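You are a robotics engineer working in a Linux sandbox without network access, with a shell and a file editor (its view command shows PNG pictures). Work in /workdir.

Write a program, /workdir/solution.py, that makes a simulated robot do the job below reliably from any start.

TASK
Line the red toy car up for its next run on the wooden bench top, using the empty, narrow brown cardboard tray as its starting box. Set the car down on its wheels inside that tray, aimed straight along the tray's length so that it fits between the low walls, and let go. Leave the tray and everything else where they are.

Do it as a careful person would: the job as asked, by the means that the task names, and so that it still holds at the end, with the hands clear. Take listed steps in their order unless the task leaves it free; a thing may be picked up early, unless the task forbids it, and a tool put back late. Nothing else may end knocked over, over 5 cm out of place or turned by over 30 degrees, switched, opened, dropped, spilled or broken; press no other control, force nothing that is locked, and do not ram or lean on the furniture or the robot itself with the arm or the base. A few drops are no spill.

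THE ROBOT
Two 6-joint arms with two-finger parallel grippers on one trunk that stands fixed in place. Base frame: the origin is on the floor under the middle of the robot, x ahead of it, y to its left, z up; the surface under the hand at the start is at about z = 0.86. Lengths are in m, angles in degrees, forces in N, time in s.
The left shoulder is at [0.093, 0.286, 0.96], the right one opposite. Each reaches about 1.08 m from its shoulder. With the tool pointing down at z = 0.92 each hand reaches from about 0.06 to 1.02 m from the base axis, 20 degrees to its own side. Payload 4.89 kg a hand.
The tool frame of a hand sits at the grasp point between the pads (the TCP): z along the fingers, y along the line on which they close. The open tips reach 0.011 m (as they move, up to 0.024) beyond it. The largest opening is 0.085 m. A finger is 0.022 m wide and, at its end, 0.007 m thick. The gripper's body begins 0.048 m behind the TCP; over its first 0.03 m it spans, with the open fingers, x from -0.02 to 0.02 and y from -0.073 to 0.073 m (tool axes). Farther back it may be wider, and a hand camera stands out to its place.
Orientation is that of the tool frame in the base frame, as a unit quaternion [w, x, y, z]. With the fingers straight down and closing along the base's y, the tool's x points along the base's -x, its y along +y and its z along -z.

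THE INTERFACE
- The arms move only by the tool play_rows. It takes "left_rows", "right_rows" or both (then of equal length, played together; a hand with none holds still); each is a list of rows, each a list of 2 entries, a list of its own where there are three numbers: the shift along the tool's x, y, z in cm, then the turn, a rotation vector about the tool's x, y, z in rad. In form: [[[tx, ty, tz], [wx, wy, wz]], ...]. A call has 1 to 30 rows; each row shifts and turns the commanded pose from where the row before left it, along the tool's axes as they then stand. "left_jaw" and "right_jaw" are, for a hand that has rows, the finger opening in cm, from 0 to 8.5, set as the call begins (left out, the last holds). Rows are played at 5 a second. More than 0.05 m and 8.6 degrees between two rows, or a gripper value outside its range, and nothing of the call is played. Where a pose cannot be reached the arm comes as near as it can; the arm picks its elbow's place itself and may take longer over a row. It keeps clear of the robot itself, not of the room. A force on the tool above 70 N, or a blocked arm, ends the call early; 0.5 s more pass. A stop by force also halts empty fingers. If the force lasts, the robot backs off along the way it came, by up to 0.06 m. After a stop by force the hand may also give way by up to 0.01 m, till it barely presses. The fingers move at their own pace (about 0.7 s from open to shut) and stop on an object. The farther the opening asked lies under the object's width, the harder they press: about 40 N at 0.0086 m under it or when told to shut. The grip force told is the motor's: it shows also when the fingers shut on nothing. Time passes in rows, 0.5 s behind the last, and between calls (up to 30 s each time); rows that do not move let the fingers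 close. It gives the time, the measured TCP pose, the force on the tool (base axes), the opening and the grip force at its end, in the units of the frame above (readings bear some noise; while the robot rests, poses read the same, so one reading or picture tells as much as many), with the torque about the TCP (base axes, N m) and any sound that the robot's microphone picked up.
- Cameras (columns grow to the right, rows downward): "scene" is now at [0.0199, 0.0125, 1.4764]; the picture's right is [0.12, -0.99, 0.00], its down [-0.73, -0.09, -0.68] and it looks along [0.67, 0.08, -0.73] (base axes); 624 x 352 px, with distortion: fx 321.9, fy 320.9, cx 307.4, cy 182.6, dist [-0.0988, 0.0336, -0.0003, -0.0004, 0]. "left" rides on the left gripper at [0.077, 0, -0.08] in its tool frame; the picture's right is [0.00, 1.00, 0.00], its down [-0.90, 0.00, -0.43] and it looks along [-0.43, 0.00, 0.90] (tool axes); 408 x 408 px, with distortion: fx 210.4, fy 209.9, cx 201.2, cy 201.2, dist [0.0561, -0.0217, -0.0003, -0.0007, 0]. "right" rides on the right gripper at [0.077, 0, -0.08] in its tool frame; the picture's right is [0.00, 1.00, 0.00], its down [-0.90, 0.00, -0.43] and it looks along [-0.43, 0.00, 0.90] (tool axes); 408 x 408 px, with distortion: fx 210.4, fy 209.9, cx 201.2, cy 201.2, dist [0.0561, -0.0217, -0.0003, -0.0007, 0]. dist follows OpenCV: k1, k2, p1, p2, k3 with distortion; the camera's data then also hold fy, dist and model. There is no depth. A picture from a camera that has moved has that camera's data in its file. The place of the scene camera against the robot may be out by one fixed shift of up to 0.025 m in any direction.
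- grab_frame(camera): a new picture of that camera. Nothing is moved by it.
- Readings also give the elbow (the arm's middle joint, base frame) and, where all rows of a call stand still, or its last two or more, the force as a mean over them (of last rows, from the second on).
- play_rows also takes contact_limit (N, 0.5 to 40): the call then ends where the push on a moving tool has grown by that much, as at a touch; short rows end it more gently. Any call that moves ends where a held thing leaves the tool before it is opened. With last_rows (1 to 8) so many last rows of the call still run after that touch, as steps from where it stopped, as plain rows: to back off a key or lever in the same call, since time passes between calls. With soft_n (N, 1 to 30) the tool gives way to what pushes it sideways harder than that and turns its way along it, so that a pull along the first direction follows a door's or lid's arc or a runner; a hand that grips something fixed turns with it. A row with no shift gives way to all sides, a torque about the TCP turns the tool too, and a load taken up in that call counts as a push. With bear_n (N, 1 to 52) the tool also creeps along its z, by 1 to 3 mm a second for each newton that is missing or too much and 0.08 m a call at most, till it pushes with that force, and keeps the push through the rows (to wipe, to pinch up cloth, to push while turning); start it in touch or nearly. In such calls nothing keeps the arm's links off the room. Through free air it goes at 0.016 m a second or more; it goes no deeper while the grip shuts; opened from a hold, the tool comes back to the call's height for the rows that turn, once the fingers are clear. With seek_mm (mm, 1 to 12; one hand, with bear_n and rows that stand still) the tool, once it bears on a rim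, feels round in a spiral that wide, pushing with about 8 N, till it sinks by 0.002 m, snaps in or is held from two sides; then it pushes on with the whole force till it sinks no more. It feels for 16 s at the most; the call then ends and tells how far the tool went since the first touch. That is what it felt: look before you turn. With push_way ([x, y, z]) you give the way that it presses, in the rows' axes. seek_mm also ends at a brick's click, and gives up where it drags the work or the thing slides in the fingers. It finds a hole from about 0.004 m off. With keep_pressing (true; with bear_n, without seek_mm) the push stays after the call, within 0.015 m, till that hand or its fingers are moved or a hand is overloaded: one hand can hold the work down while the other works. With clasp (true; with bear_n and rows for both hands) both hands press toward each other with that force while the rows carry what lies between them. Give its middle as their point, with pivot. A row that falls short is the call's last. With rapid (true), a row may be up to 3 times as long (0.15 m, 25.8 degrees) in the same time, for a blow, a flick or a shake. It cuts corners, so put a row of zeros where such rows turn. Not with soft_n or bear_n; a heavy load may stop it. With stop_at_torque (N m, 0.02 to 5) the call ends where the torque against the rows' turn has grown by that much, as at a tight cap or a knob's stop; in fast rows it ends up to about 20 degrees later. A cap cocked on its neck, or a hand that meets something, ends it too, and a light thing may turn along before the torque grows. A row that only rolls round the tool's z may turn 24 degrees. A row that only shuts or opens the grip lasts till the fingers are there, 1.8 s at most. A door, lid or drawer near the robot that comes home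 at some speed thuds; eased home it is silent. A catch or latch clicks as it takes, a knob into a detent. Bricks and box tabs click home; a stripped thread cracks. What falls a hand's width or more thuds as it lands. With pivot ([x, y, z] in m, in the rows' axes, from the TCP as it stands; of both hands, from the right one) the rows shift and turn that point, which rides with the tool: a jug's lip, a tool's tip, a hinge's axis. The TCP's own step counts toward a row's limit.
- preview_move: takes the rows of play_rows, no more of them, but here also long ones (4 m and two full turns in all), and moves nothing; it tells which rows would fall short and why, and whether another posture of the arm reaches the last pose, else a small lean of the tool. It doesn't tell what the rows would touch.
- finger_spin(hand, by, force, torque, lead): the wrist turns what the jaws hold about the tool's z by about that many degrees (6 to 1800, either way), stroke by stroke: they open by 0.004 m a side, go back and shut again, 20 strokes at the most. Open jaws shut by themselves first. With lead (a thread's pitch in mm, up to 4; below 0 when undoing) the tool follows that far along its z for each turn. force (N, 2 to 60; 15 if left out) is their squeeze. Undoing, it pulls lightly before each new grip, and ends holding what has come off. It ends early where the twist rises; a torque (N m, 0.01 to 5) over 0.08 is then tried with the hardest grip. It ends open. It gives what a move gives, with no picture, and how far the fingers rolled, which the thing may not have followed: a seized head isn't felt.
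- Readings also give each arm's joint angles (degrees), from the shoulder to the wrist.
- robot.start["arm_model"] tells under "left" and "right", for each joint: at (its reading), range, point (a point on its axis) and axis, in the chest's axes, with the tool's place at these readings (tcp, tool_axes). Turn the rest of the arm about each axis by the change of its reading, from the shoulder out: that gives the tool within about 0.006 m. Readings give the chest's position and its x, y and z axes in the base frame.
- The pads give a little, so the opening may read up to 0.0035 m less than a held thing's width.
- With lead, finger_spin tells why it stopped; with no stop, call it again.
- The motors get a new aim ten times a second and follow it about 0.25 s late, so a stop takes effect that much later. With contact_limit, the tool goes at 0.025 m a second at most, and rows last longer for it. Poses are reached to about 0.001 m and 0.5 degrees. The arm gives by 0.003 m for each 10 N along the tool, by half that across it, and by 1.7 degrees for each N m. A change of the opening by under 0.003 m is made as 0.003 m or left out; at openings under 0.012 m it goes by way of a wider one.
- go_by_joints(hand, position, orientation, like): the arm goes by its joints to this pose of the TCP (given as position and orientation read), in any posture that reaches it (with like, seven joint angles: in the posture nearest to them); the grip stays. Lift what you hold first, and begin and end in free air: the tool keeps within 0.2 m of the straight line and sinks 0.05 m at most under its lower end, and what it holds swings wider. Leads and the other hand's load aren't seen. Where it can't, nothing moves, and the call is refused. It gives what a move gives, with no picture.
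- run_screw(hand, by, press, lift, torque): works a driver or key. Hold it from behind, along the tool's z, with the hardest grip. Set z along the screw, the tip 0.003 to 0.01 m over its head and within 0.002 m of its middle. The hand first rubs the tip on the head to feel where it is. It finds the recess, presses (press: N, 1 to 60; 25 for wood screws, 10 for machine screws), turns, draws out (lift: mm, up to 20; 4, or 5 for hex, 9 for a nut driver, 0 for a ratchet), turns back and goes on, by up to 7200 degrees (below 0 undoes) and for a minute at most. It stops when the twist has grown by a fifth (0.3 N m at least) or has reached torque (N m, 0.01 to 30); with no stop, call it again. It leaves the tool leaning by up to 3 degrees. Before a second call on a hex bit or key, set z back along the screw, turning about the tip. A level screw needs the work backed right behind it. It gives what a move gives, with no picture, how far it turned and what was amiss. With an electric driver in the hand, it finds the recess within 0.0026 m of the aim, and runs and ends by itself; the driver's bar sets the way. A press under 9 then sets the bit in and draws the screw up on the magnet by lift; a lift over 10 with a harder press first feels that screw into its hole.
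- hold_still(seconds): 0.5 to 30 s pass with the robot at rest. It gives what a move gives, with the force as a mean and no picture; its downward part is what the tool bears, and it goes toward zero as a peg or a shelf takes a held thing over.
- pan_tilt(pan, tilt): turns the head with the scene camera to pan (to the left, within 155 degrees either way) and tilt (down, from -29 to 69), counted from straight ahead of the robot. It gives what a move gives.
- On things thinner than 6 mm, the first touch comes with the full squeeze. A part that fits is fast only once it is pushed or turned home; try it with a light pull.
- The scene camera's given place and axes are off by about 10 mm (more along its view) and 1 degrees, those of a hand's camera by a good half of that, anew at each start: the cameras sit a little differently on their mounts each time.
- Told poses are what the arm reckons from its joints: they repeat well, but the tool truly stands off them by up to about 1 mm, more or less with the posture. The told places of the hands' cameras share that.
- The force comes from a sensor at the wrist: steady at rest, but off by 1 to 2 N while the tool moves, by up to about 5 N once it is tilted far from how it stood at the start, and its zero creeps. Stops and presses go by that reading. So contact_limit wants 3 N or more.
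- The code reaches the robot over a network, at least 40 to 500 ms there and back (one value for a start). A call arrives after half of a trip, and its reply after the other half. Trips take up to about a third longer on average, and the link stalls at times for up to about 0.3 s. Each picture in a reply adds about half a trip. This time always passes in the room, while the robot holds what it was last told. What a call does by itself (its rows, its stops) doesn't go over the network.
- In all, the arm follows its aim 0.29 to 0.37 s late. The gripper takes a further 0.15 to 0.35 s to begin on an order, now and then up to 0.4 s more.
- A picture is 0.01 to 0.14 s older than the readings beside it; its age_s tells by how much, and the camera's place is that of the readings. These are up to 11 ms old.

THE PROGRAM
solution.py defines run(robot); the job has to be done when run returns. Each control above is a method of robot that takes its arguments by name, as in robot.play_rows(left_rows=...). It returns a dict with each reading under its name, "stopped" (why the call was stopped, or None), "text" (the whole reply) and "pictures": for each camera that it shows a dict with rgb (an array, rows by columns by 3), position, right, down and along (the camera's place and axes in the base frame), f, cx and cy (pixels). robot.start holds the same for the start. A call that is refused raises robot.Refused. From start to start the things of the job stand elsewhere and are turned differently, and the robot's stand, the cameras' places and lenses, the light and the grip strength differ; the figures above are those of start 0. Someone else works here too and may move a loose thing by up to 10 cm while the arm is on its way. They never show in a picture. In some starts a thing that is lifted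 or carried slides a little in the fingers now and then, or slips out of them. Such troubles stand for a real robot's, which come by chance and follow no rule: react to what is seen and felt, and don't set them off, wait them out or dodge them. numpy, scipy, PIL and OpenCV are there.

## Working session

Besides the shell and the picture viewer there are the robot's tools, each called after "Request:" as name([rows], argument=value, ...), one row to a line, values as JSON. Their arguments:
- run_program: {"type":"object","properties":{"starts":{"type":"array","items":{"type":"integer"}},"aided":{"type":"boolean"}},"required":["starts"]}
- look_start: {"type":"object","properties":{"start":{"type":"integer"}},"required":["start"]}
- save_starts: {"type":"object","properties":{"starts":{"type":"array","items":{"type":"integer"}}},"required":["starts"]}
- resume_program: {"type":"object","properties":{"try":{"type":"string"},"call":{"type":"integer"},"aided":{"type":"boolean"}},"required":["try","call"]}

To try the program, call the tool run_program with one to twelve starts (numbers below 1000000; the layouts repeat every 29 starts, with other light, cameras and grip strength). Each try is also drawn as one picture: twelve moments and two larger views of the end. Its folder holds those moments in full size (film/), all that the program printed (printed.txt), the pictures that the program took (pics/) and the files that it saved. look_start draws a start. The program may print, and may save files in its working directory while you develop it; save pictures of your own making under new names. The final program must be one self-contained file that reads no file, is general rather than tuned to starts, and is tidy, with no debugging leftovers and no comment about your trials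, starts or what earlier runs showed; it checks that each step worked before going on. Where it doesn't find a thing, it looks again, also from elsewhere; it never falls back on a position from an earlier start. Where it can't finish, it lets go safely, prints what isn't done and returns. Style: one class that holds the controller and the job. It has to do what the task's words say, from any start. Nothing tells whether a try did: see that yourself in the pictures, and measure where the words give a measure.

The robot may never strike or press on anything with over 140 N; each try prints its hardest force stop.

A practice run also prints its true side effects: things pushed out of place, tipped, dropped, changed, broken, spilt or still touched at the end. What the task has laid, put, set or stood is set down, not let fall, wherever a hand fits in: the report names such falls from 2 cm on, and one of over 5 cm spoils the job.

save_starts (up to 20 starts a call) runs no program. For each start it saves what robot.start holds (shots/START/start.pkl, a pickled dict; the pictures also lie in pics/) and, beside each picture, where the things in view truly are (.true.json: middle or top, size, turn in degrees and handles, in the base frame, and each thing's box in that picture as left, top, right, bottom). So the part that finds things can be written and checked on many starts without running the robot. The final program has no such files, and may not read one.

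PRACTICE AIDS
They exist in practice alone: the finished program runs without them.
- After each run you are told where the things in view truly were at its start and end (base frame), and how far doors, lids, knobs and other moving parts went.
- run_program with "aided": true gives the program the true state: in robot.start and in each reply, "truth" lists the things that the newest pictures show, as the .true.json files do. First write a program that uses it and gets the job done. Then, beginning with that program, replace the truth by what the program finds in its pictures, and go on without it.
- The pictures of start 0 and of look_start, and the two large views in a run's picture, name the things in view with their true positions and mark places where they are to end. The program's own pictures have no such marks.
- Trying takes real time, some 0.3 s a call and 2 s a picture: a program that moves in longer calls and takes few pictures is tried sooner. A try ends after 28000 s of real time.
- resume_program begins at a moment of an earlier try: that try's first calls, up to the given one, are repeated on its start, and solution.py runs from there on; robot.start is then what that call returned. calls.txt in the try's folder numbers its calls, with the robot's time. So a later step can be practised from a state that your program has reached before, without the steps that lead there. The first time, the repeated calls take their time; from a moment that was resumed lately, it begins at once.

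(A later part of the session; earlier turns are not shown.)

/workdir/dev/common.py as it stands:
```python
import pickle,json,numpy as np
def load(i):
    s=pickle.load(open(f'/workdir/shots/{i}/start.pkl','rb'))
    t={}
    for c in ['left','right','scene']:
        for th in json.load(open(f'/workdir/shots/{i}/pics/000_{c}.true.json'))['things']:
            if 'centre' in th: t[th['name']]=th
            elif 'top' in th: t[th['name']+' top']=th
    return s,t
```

View /tmp/a.png

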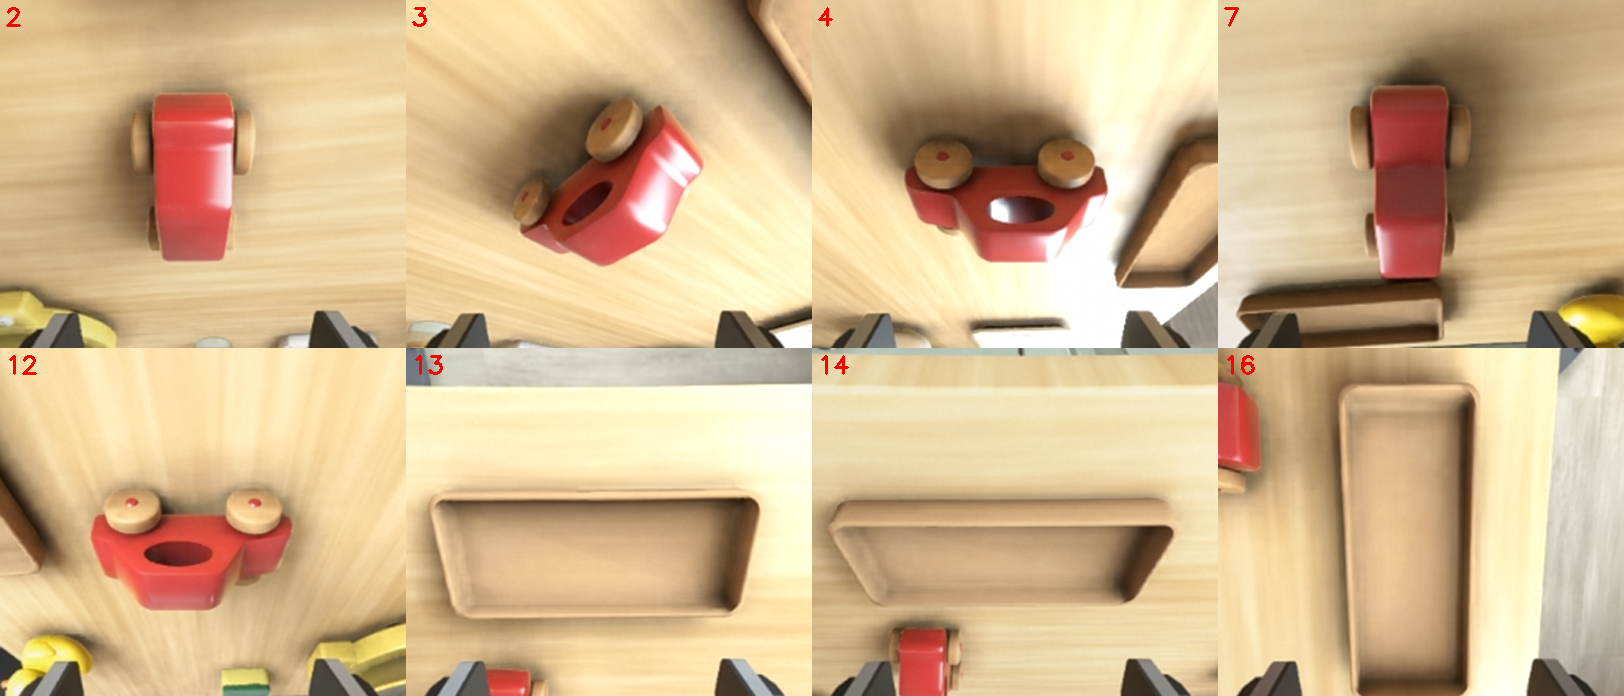

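```bash
cd /workdir/dev; cat > rect.py <<'E'
import pickle,cv2,numpy as np
from scipy.spatial.transform import Rotation as Rot
L=pickle.load(open('../runs/004_start13/log.pkl','rb'))
def proj(p,P):
    M=np.array([p['right'],p['down'],p['along']]); q=(P-p['position'])@M.T
    x=q[...,0]/q[...,2]; y=q[...,1]/q[...,2]; r=x*x+y*y; k=p['dist']; s=1+k[0]*r+k[1]*r*r+k[4]*r**3
    return np.stack([p['f']*(x*s+2*k[2]*x*y+k[3]*(r+2*x*x))+p['cx'],p['fy']*(y*s+k[2]*(r+2*y*y)+2*k[3]*x*y)+p['cy']],-1)
R=Rot.from_euler('z',-50,degrees=True).as_matrix(); c=np.array([.759,.096,.86])
out=[]
for i,sg in ((4,-1),(12,1)):
    p=L[i]['frame']['pictures']['left']; row=[]
    for yy in (0.020,0.031):
        X,Z=np.meshgrid(np.arange(-75,75,.2)/1e3,np.arange(75,-10,-.2)/1e3)
        P=np.stack([X,0*X+sg*yy,Z],-1)@R.T+c; uv=proj(p,P).astype(np.float32)
        im=cv2.remap(p['rgb'][:,:,::-1],uv[...,0],uv[...,1],cv2.INTER_CUBIC)
        for x in range(-70,71,10):
            cv2.line(im,((x+75)*5,0),((x+75)*5,425),(255,0,0) if x==0 else (90,90,90),1); cv2.putText(im,str(x),((x+75)*5+2,420),0,.4,(0,0,0))
        for z in range(0,71,10): cv2.line(im,(0,(75-z)*5),(750,(75-z)*5),(255,0,0) if z==0 else (90,90,90),1)
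        row.append(im)
    out.append(np.hstack(row))
cv2.imwrite('/tmp/a.png',np.vstack(out))
E
python3 rect.py
```

```text
(no output)
```

View /tmp/a.png

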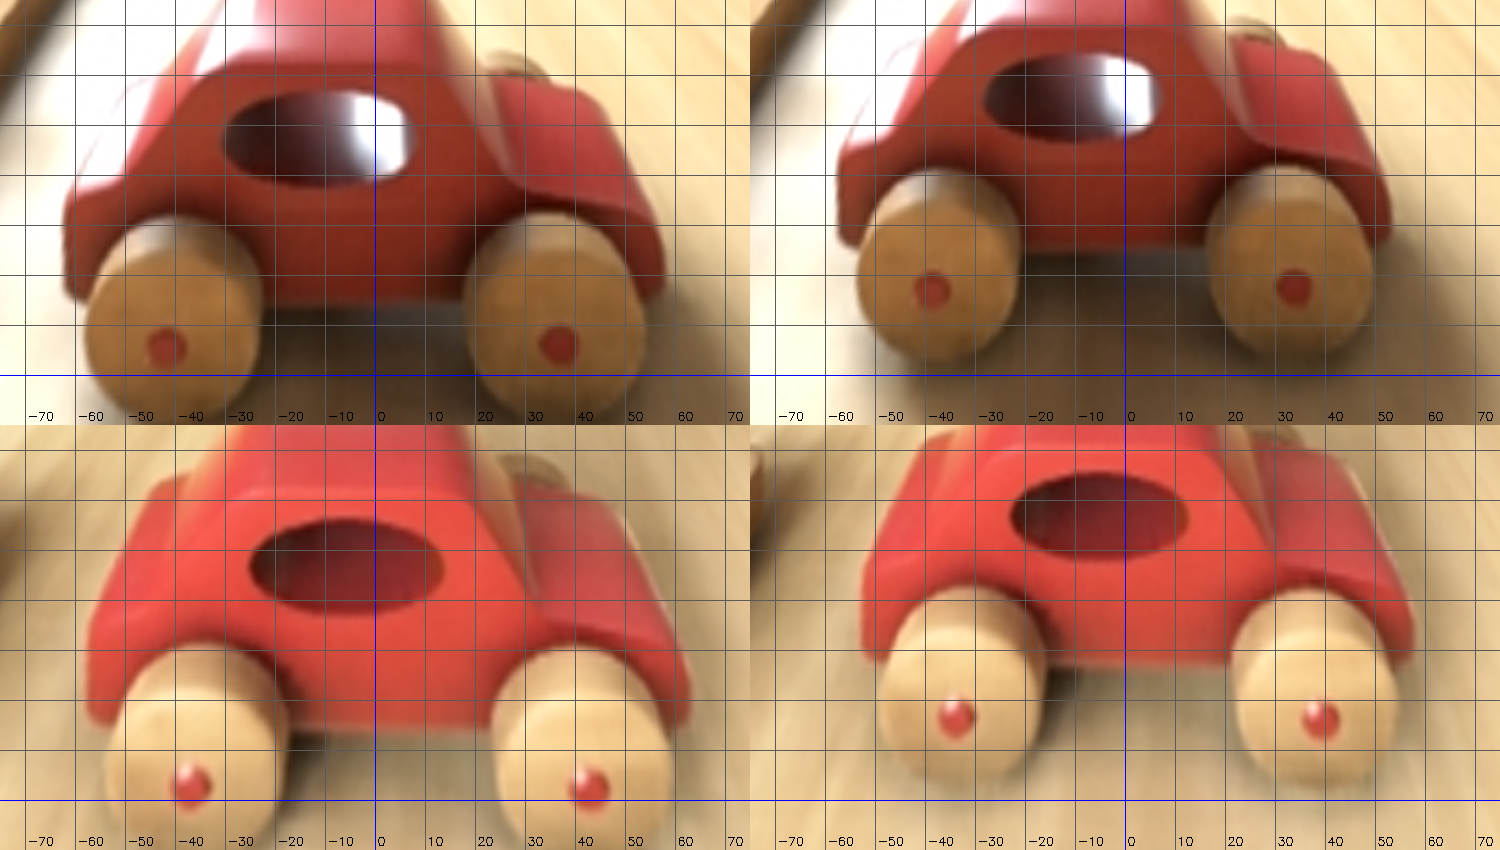

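```bash
cd /workdir/dev; cat > feas.py <<'E'
from common import *
from scipy.spatial.transform import Rotation as Rot
def tool_rot(yaw,pitch=0.0):
    return Rot.from_euler('ZY',[yaw,-pitch],degrees=True).as_matrix()@np.diag([-1.,1,-1])
def ik(h,p,R):
    b=np.array([.06,.42 if h=='L' else -.42,.96]); lat=-.134 if h=='L' else .134
    a=R[:,2]; w=p-.242*a-b; r=np.hypot(*w[:2]); psi=np.arctan2(w[1],w[0])-np.arcsin(lat/r)
    e=np.array([np.cos(psi),np.sin(psi),0]); n=np.array([-e[1],e[0],0]); m=np.cross(a,n); m/=np.linalg.norm(m)
    v=w-.1*m; D=np.hypot(v@e,v[2]); x=-R[:,0]
    spin=np.degrees(np.arctan2(-np.cross(m,x)@a,m@x))
    return D,spin
def opts(c,cy,t,ty):
    o=[]
    for h in 'LR':
        for side in (0,180):
            for pitch in range(-45,46,5):
                R=tool_rot(cy+side,pitch); p=np.array([*c,.888])-.021*R[:,2]
                D,s=ik(h,p+[0,0,.03],R)
                if D>.812 or abs(s)>170: continue
                for s2 in (0,180):
                    R2=tool_rot(ty+s2,pitch); p=np.array([*t,.888])-.021*R2[:,2]
                    D2,sp2=ik(h,p+[0,0,.04],R2)
                    if D2>.812 or abs(sp2)>170: o.append((h,pitch,round(s),None)); continue
                    o.append((h,pitch,round(s),round(sp2)))
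    return o
if __name__=='__main__':
  print(ik('L',np.array([.881,.127,.945]),tool_rot(59)), np.sqrt(.425**2+.392**2+2*.425*.392*np.cos(np.radians(27.3))))
  rng=np.random.default_rng(0); cnt=[0,0,0]
  for i in range(29):
    s,t=load(i); c=np.array(t['toy car']['centre'][:2]); cy=t['toy car']['yaw']; tr=t['egg tray top']
    o=opts(c,cy,tr['top'][:2],tr['yaw']); full=[x for x in o if x[3] is not None]
    full.sort(key=lambda x:abs(x[1])+(8 if x[1]>0 else 0)+abs(x[2]-x[3])/15)
    o.sort(key=lambda x:abs(x[1]))
    print(i,full[:3],'| pick only',o[:1] if not full else '', 'duck-tray %.3f'%np.linalg.norm(np.array(t['rubber duck']['centre'][:2])-tr['top'][:2]))
    for k in range(10):
        a=rng.uniform(0,6.28); o=opts(c+rng.uniform(.04,.1)*np.array([np.cos(a),np.sin(a)]),cy,tr['top'][:2],tr['yaw'])
        cnt[0 if any(x[3] is not None for x in o) else 1 if o else 2]+=1
  print(cnt)
E
python3 feas.py
```

```text
(np.float64(0.794475813620917), np.float64(69.79801145858319)) 0.7939623806709163
0 [('L', 0, 70, 48), ('L', 0, -110, -132), ('L', -5, 68, 46)] | pick only  duck-tray 0.290
1 [('L', 0, 91, 143), ('L', 0, -89, -37), ('R', -5, -127, -79)] | pick only  duck-tray 0.189
2 [('R', -25, -123, -157), ('R', -30, -123, -157), ('R', 25, 57, 23)] | pick only  duck-tray 0.241
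3 [('L', 0, 83, 53), ('L', 0, -97, -127), ('L', -5, 81, 51)] | pick only  duck-tray 0.241
4 [('L', 0, -169, -135), ('L', 0, 11, 45), ('L', -5, -169, -134)] | pick only  duck-tray 0.231
5 [('L', 5, -8, -91), ('L', 5, -8, 93), ('L', 10, -8, -93)] | pick only  duck-tray 0.218
6 [('R', 30, 1, 0), ('R', 35, 1, 0), ('L', -45, -148, -144)] | pick only  duck-tray 0.259
7 [('L', 0, 19, -42), ('L', 0, 19, 138), ('L', 0, -161, -42)] | pick only  duck-tray 0.199
8 [('L', 0, 29, 78), ('L', 0, -151, -102), ('L', -5, 28, 76)] | pick only  duck-tray 0.227
9 [('R', -20, 151, 164), ('R', -25, 152, 164), ('R', 20, -29, -16)] | pick only  duck-tray 0.261
10 [('L', 0, 69, 13), ('L', 0, -111, -167), ('L', 0, -111, 13)] | pick only  duck-tray 0.216
11 [('R', 15, -24, 46), ('R', 20, -24, 47), ('R', -15, 156, -134)] | pick only  duck-tray 0.200
12 [('R', -25, -160, -125), ('R', -30, -160, -125), ('R', 25, 20, 55)] | pick only  duck-tray 0.250
13 [('L', 0, -35, 48), ('L', 0, -35, -132), ('L', 0, 145, 48)] | pick only  duck-tray 0.241
14 [('L', -20, 144, 83), ('L', -25, 144, 81), ('L', 20, -36, -97)] | pick only  duck-tray 0.231
15 [('R', -30, -113, -137), ('R', -35, -113, -138), ('R', 30, 67, 43)] | pick only  duck-tray 0.257
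16 [('L', -20, -101, -166), ('L', -20, -101, 11), ('L', -25, -100, -166)] | pick only  duck-tray 0.251
17 [('L', 0, 110, 62), ('L', 0, -70, -118), ('R', 0, 69, 18)] | pick only  duck-tray 0.251
18 [('R', 5, -40, 34), ('R', 10, -41, 35), ('L', 10, -2, 78)] | pick only  duck-tray 0.260
19 [('L', 0, 63, 52), ('L', 0, -117, -128), ('L', -5, 62, 51)] | pick only  duck-tray 0.272
20 [('R', -10, 134, -94), ('R', 10, -46, 86), ('R', -15, 134, -93)] | pick only  duck-tray 0.250
21 [('L', 0, 97, 65), ('L', 0, -83, -115), ('L', -5, 95, 63)] | pick only  duck-tray 0.211
22 [] | pick only [('R', -45, -95, None)] duck-tray 0.258
23 [('L', 35, 9, -77), ('L', 40, 8, -78), ('L', 45, 8, -79)] | pick only  duck-tray 0.256
24 [('L', 15, -6, -48), ('L', 20, -6, -49), ('L', 15, -6, 139)] | pick only  duck-tray 0.212
25 [('L', 0, -164, -121), ('L', 0, 16, 59), ('L', -5, 16, 57)] | pick only  duck-tray 0.220
26 [('R', 35, 37, -55), ('R', -35, -143, 125), ('R', 40, 36, -54)] | pick only  duck-tray 0.271
27 [('L', 0, 74, 76), ('L', 0, -106, -104), ('L', -5, 72, 74)] | pick only  duck-tray 0.212
28 [('L', -25, 120, 0), ('L', 25, -60, 0), ('L', -30, 120, 0)] | pick only  duck-tray 0.227
[274, 2, 14]
```

```bash
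cd /workdir; cat > dev/aided.py <<'E'
import numpy as np, pickle, itertools
from scipy.spatial.transform import Rotation as Rot

BENCH_Z=0.86
UP=np.array([0,0,1.])
def wrap(a): return (a+180)%360-180
def tool_axes(heading,lean):
    return Rot.from_euler('ZY',np.stack([heading,-np.asarray(lean)],-1),degrees=True).as_matrix()@np.diag([-1.,1,-1])

class Job:
    def __init__(s,robot):
        s.robot=robot; s.state=robot.start; s.log=[]; s.T={}; s.note(robot.start,'start')
    def note(s,f,tag):
        for t in f['truth']:
            n=t['name']
            if n=='egg tray' and 'top' in t: n='top'
            if n in ('toy car','top','rubber duck'):
                o=s.T.get(n); k='top' if n=='top' else 'centre'
                if o and not getattr(s,'held',False)*(n=='toy car') and np.linalg.norm(np.subtract(o[k],t[k]))>0.004: print('MOVED',n,tag,o[k],o['yaw'],'->',t[k],t['yaw'],t.get('tilt'))
            s.T[n]=t
    def snap(s,cam,tag):
        f=s.robot.grab_frame(camera=cam); s.note(f,tag)
        s.log.append(dict(tag=tag,cam=cam,pic=f['pictures'][cam],truth=f['truth'],known=dict(s.T),state={k:v for k,v in s.state.items() if k not in('pictures','truth','text')}))
    def frame(s,h):
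        w,x,y,z=s.state[h+'_orientation']
        return np.array(s.state[h+'_position']),Rot.from_quat([x,y,z,w]).as_matrix()
    def pose(s,h):
        p,R=s.frame(h); hd=np.arctan2(-R[0,1],R[1,1])
        lean=np.arctan2(R[0,2]*np.cos(hd)+R[1,2]*np.sin(hd),-R[2,2])
        return np.array([*p,*np.degrees([hd,lean])])
    def arm(s,h,P):
        sg=1 if h=='left' else -1
        R=tool_axes(P[...,3],P[...,4]); a=R[...,2]
        w=P[...,:3]-.242*a-[.06,.42*sg,.96]; r=np.hypot(w[...,0],w[...,1])
        psi=np.arctan2(w[...,1],w[...,0])+sg*np.arcsin(.134/r)
        e=np.stack([np.cos(psi),np.sin(psi),0*psi],-1); m=np.cross(a,np.cross(UP,e)); m/=np.linalg.norm(m,axis=-1,keepdims=True)
        v=w-.1*m; D=np.hypot((v*e).sum(-1),v[...,2])
        return D,np.degrees(psi),e
    def reachable(s,h,P):
        D,psi,_=s.arm(h,P); return (D<.811)&(abs(wrap(P[...,3]-psi))<166)
    def pull(s,h,P):
        P=np.array(P,float)
        for _ in range(3):
            D,_,e=s.arm(h,P); P[...,:3]-=np.maximum(D-.811,0)[...,None]*e
        return P
    def path(s,h,A,B,step=.04,turn=7):
        ends=np.array([A,B],float); psi=s.arm(h,ends)[1]; ends[:,3]=psi+wrap(ends[:,3]-psi)
        d=ends[1]-ends[0]; n=int(max(np.linalg.norm(d[:3])/step,np.hypot(*d[3:])/turn))+1
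        return s.pull(h,np.linspace(*ends,n+1)[1:])
    def rows(s,h,path):
        p,R=s.frame(h); out=[]
        for P in path:
            Q=tool_axes(P[3],P[4]); out.append([(100*R.T@(P[:3]-p)).tolist(),Rot.from_matrix(R.T@Q).as_rotvec().tolist()]); p,R=P[:3],Q
        return out
    def move(s,h,B,step=.04,turn=7,**kw):
        path=s.path(h,s.pose(h),B,step,turn)
        for i in range(0,len(path),30):
            s.state=s.robot.play_rows(**{h+'_rows':s.rows(h,path[i:i+30])},**kw)
            if s.state['stopped']:
                if 'as much as was asked' not in s.state['stopped']: print('STOP',s.state['stopped'],s.state['time'])
                return False
        e=s.pose(h)-path[-1]; e[3]=wrap(e[3])
        if np.linalg.norm(e[:3])>.002 or abs(e[3:]).max()>1: print('ERR',np.round(e,4))
        return True
    def jaw(s,h,w): s.state=s.robot.play_rows(**{h+'_rows':[[[0,0,0],[0,0,0]]],h+'_jaw':w})
    def grasp(s,c,heading,lean,z=0):
        a=tool_axes(heading,lean)[:,2]
        return np.array([*(np.array([c[0],c[1],BENCH_Z+.025+.011*abs(np.sin(np.radians(lean)))+z])-.021*a),heading,lean])
    def back(s,P,d):
        P=P.copy(); P[:3]-=d*tool_axes(P[3],P[4])[:,2]; return P
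    def car(s): t=s.T['toy car']; return np.array([*t['centre'][:2],t['yaw']])
    def tray(s): t=s.T['top']; return np.array([*t['top'][:2],t['yaw']])
    def plan(s,hands=('left','right')):
        c,t=s.car(),s.tray(); best=[]
        for h,side,lean,skew in itertools.product(hands,(0,180),range(-45,46,5),(0,-10,10,-20,20,-30,30)):
            if not s.reachable(h,s.grasp(c,c[2]+side+skew,lean,.02)): continue
            G=s.grasp(c,c[2]+side+skew,lean)
            for flip in (0,180):
                P=s.grasp(t,t[2]+flip,lean,.04)
                if not s.reachable(h,P): continue
                n=len(s.path(h,G,P,1))
                best.append((abs(lean)+.4*max(lean,0)+2*abs(skew)+.5*n,h,side+skew,lean,flip))
        return min(best)
    def view(s,h,pt,heading,leans,dist):
        for lean in leans:
            R=tool_axes(heading,lean); P=np.array([*(pt-dist*R@[-.27,0,.963]-R@[.077,0,-.08]),heading,lean])
            P[2]=max(P[2],.975)
            if s.reachable(h,P): break
        return P

def run(robot):
    j=Job(robot)
    paths={h:j.path(h,j.pose(h),[.40,.45*sg,1.17,0,0],1,100)[-1] for h,sg in (('left',1),('right',-1))}
    j.state=robot.play_rows(**{h+'_rows':j.rows(h,np.linspace(j.pose(h),P,12)[1:]) for h,P in paths.items()})
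    j.state=robot.pan_tilt(pan=5,tilt=38); j.snap('scene','head')
    try: job(j)
    finally: pickle.dump(j.log,open('log.pkl','wb'))

def job(j):
  for attempt in range(3):
    cost,h,side,lean,flip=j.plan(); print('plan',round(cost),h,side,lean,flip)
    t=j.tray(); V=j.view(h,np.array([*t[:2],.87]),t[2]+flip,(-10,0,-20,10,-30,20,30,lean),.23)
    j.move(h,V); j.snap(h,'tray')
    for d in (.14,.07):
        c=j.car(); G=j.grasp(c,c[2]+side,lean); j.move(h,j.back(G,d)); j.snap(h,'car%d'%(d*100))
    if np.linalg.norm(j.car()-c)>.005: j.move(h,j.back(G,.14)); j.snap('scene','head2'); continue
    j.move(h,G,.01,contact_limit=8); j.snap(h,'at')
    if np.linalg.norm(j.car()-c)>.005: j.move(h,j.back(G,.14)); j.snap('scene','head2'); continue
    j.jaw(h,0); j.held=True; gap=j.state[h+'_finger_gap']; j.snap(h,'shut')
    def rel(tag):
        p,R=j.frame(h); c=j.T['toy car']; print(' ',tag,'gap',j.state[h+'_finger_gap'],np.round((np.array(c['centre'])-p)@tool_axes(j.pose(h)[3],0)*1000),'yaw',round(wrap(c['yaw']-j.pose(h)[3])),'tilt',c['tilt'],'z',c['centre'][2])
    rel('shut')
    ok=j.move(h,G+[0,0,.036,0,0],.012); j.snap(h,'lift'); rel('lift')
    for k in range(3):
        if not ok: break
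        t=j.tray(); P=j.grasp(t,t[2]+flip,lean,.036); ok=j.move(h,P,.025,6); j.snap(h,'hover'); rel('hover')
        if np.linalg.norm(j.tray()-t)<.005: break
    if ok:
        j.move(h,P-[0,0,.042,0,0],.003,contact_limit=5); j.snap(h,'down'); rel('down'); print('  contact dz',round(j.pose(h)[2]-P[2]+.036,4))
    else: j.state=j.robot.hold_still(seconds=1); j.snap(h,'lost'); rel('lost')
    j.jaw(h,6.5); j.held=False; j.T.pop('toy car'); j.move(h,j.back(j.pose(h),.08),.02); j.jaw(h,8.5); j.snap(h,'after')
    j.move(h,j.back(j.pose(h),.06)); j.snap(h,'after2')
    c,t=j.car(),j.tray(); print('  end',np.round(c-t,3),j.T['toy car']['tilt'],j.T['toy car']['centre'][2])
    if np.linalg.norm((c-t)[:2])<.02 or j.T['toy car']['tilt']>30: break
E
cp dev/aided.py solution.py
```

```text
(no output)
```

Request:
run_program(starts=[22,23,15], aided=true)

```text
start 22: the program ran to its end; ended at 36 s after 25 calls; force stops 0; side effects: none; picture: runs/005_start22/film.png
truly, at the start (base frame, m): toy car middle [0.938, -0.025, 0.891], turned -89.0 degrees; egg tray top [0.81, 0.16, 0.864], turned 144.0 degrees; egg boiler lid middle [0.813, -0.262, 0.974], turned to -0.0 degrees (shut 0.0, open 105.0); sponge middle [0.61, -0.2, 0.876]; egg boiler start button middle [0.753, -0.185, 0.894], slid to -0.0 (shut 0.0, open 0.002); rubber duck middle [0.691, -0.069, 0.898], turned 135.0 degrees; egg boiler middle [0.813, -0.262, 0.897], turned -135.0 degrees; egg boiler cord middle [0.89, -0.44, 0.899]; egg tray middle [0.81, 0.16, 0.871], turned 144.0 degrees
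truly, at the end (base frame, m): toy car middle [0.81, 0.16, 0.895], turned -36.0 degrees; egg tray top [0.81, 0.16, 0.864], turned 144.0 degrees; egg tray middle [0.81, 0.16, 0.871], turned 144.0 degrees; rubber duck middle [0.691, -0.069, 0.898], turned 135.0 degrees; sponge middle [0.61, -0.2, 0.876]; right bench top drawer middle [0.727, -0.083, 0.704], slid to 0.0 (shut 0.0, open 0.52); kitchen scale middle [1.117, 0.382, 0.869], turned 135.0 degrees
truly, parts that move: egg boiler lid turns from 0 (shut) to 105 (open) degrees: -0 at the start, -0 to -0 on the way, -0 at the end; egg boiler start button slides from 0 (shut) to 2 (open) mm: -0 at the start, -0 to -0 on the way, -0 at the end; right bench top drawer slides from 0 (shut) to 520 (open) mm: 0 at the start, 0 to 0 on the way, 0 at the end; buckwheat dispenser crank turns from 0 (shut) to 360 (open) degrees: 0 at the start, 0 to 0 on the way, 0 at the end
plan 58 left 190 -35 0
  shut gap 0.0381 [12.  0. 18.] yaw 180 tilt 0 z 0.891
  lift gap 0.0381 [12.  0. 18.] yaw -180 tilt 0 z 0.926
  hover gap 0.0381 [12.  1. 18.] yaw -180 tilt 0 z 0.927
  down gap 0.0381 [12.  0. 18.] yaw 180 tilt 0 z 0.895
  contact dz 0.005
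  end [   0.    0. -180.] 0 0.895

start 23: the program ran to its end; ended at 35 s after 25 calls; force stops 0; side effects: none; picture: runs/005_start23/film.png
truly, at the start (base frame, m): toy car middle [1.03, 0.076, 0.891], turned 177.0 degrees; egg tray top [0.89, 0.285, 0.864], turned 111.0 degrees; sponge middle [0.61, -0.2, 0.876]; egg boiler start button middle [0.753, -0.185, 0.894], slid to -0.0 (shut 0.0, open 0.002); rubber duck middle [0.75, 0.071, 0.898], turned 135.0 degrees; egg boiler lid middle [0.813, -0.262, 0.974], turned to -0.0 degrees (shut 0.0, open 105.0)
truly, at the end (base frame, m): toy car middle [0.89, 0.287, 0.895], turned 111.0 degrees; egg tray top [0.89, 0.285, 0.864], turned 111.0 degrees; egg tray middle [0.89, 0.285, 0.871], turned 111.0 degrees; kitchen scale middle [1.117, 0.382, 0.869], turned 135.0 degrees; rubber duck middle [0.75, 0.071, 0.898], turned 135.0 degrees; sponge middle [0.61, -0.2, 0.876]; china bowl middle [1.229, 0.171, 0.888], turned 135.0 degrees
truly, parts that move: egg boiler start button slides from 0 (shut) to 2 (open) mm: -0 at the start, -0 to -0 on the way, -0 at the end; egg boiler lid turns from 0 (shut) to 105 (open) degrees: -0 at the start, -0 to -0 on the way, -0 at the end; kitchen scale tare button slides from 0 (shut) to 2 (open) mm: -0 at the start, -0 to -0 on the way, -0 at the end; buckwheat dispenser crank turns from 0 (shut) to 360 (open) degrees: 0 at the start, 0 to 0 on the way, 0 at the end
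plan 54 left 180 35 180
  shut gap 0.038 [-11.   1.  18.] yaw -180 tilt 0 z 0.891
  lift gap 0.038 [-12.   1.  17.] yaw -180 tilt 0 z 0.927
  hover gap 0.038 [-11.   0.  18.] yaw -180 tilt 1 z 0.925
  down gap 0.038 [-10.   0.  18.] yaw 180 tilt 0 z 0.895
  contact dz 0.0044
  end [0.    0.002 0.   ] 0 0.895

start 15: the program ran to its end; ended at 35 s after 25 calls; force stops 0; side effects: none; picture: runs/005_start15/film.png
truly, at the start (base frame, m): toy car middle [0.974, -0.098, 0.891], turned -106.0 degrees; egg tray top [0.828, 0.155, 0.864], turned -110.0 degrees; sponge middle [0.61, -0.2, 0.876]; egg tray middle [0.828, 0.155, 0.871], turned -110.0 degrees; rubber duck middle [0.627, -0.005, 0.898], turned 135.0 degrees; egg boiler start button middle [0.753, -0.185, 0.894], slid to -0.0 (shut 0.0, open 0.002); egg boiler lid middle [0.813, -0.262, 0.974], turned to -0.0 degrees (shut 0.0, open 105.0); egg boiler middle [0.813, -0.262, 0.897], turned -135.0 degrees
truly, at the end (base frame, m): toy car middle [0.829, 0.156, 0.895], turned -110.0 degrees; egg tray top [0.828, 0.155, 0.864], turned -110.0 degrees; egg tray middle [0.828, 0.155, 0.871], turned -110.0 degrees; rubber duck middle [0.627, -0.005, 0.898], turned 135.0 degrees; egg boiler lid middle [0.813, -0.262, 0.974], turned to -0.0 degrees (shut 0.0, open 105.0); sponge middle [0.61, -0.2, 0.876]; right bench top drawer middle [0.727, -0.083, 0.704], slid to 0.0 (shut 0.0, open 0.52); egg boiler middle [0.813, -0.262, 0.897], turned -135.0 degrees; bottle of boiled water middle [1.05, -0.185, 0.939], turned -139.0 degrees; sugar cube middle [1.168, -0.039, 0.87], turned -139.0 degrees; sugar cube middle [1.166, -0.078, 0.87], turned -133.0 degrees; sugar cube middle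 [1.191, -0.02, 0.87], turned -129.0 degrees; sugar cube middle [1.188, -0.058, 0.87], turned -131.0 degrees; sugar box middle [1.179, -0.076, 0.87], turned -135.0 degrees
truly, parts that move: egg boiler start button slides from 0 (shut) to 2 (open) mm: -0 at the start, -0 to -0 on the way, -0 at the end; egg boiler lid turns from 0 (shut) to 105 (open) degrees: -0 at the start, -0 to -0 on the way, -0 at the end; right bench top drawer slides from 0 (shut) to 520 (open) mm: 0 at the start, 0 to 0 on the way, 0 at the end
plan 30 right 0 -30 0
ERR [ 6.000e-04  2.700e-03 -1.000e-04 -4.160e-02 -1.006e-01]
  shut gap 0.0381 [12. -0. 17.] yaw 0 tilt 0 z 0.891
  lift gap 0.0381 [13. -0. 17.] yaw 0 tilt 1 z 0.927
  hover gap 0.0381 [12.  0. 17.] yaw 0 tilt 1 z 0.927
  down gap 0.0381 [12.  0. 18.] yaw 0 tilt 0 z 0.895
  contact dz 0.0039
  end [0.001 0.001 0.   ] 0 0.895
```

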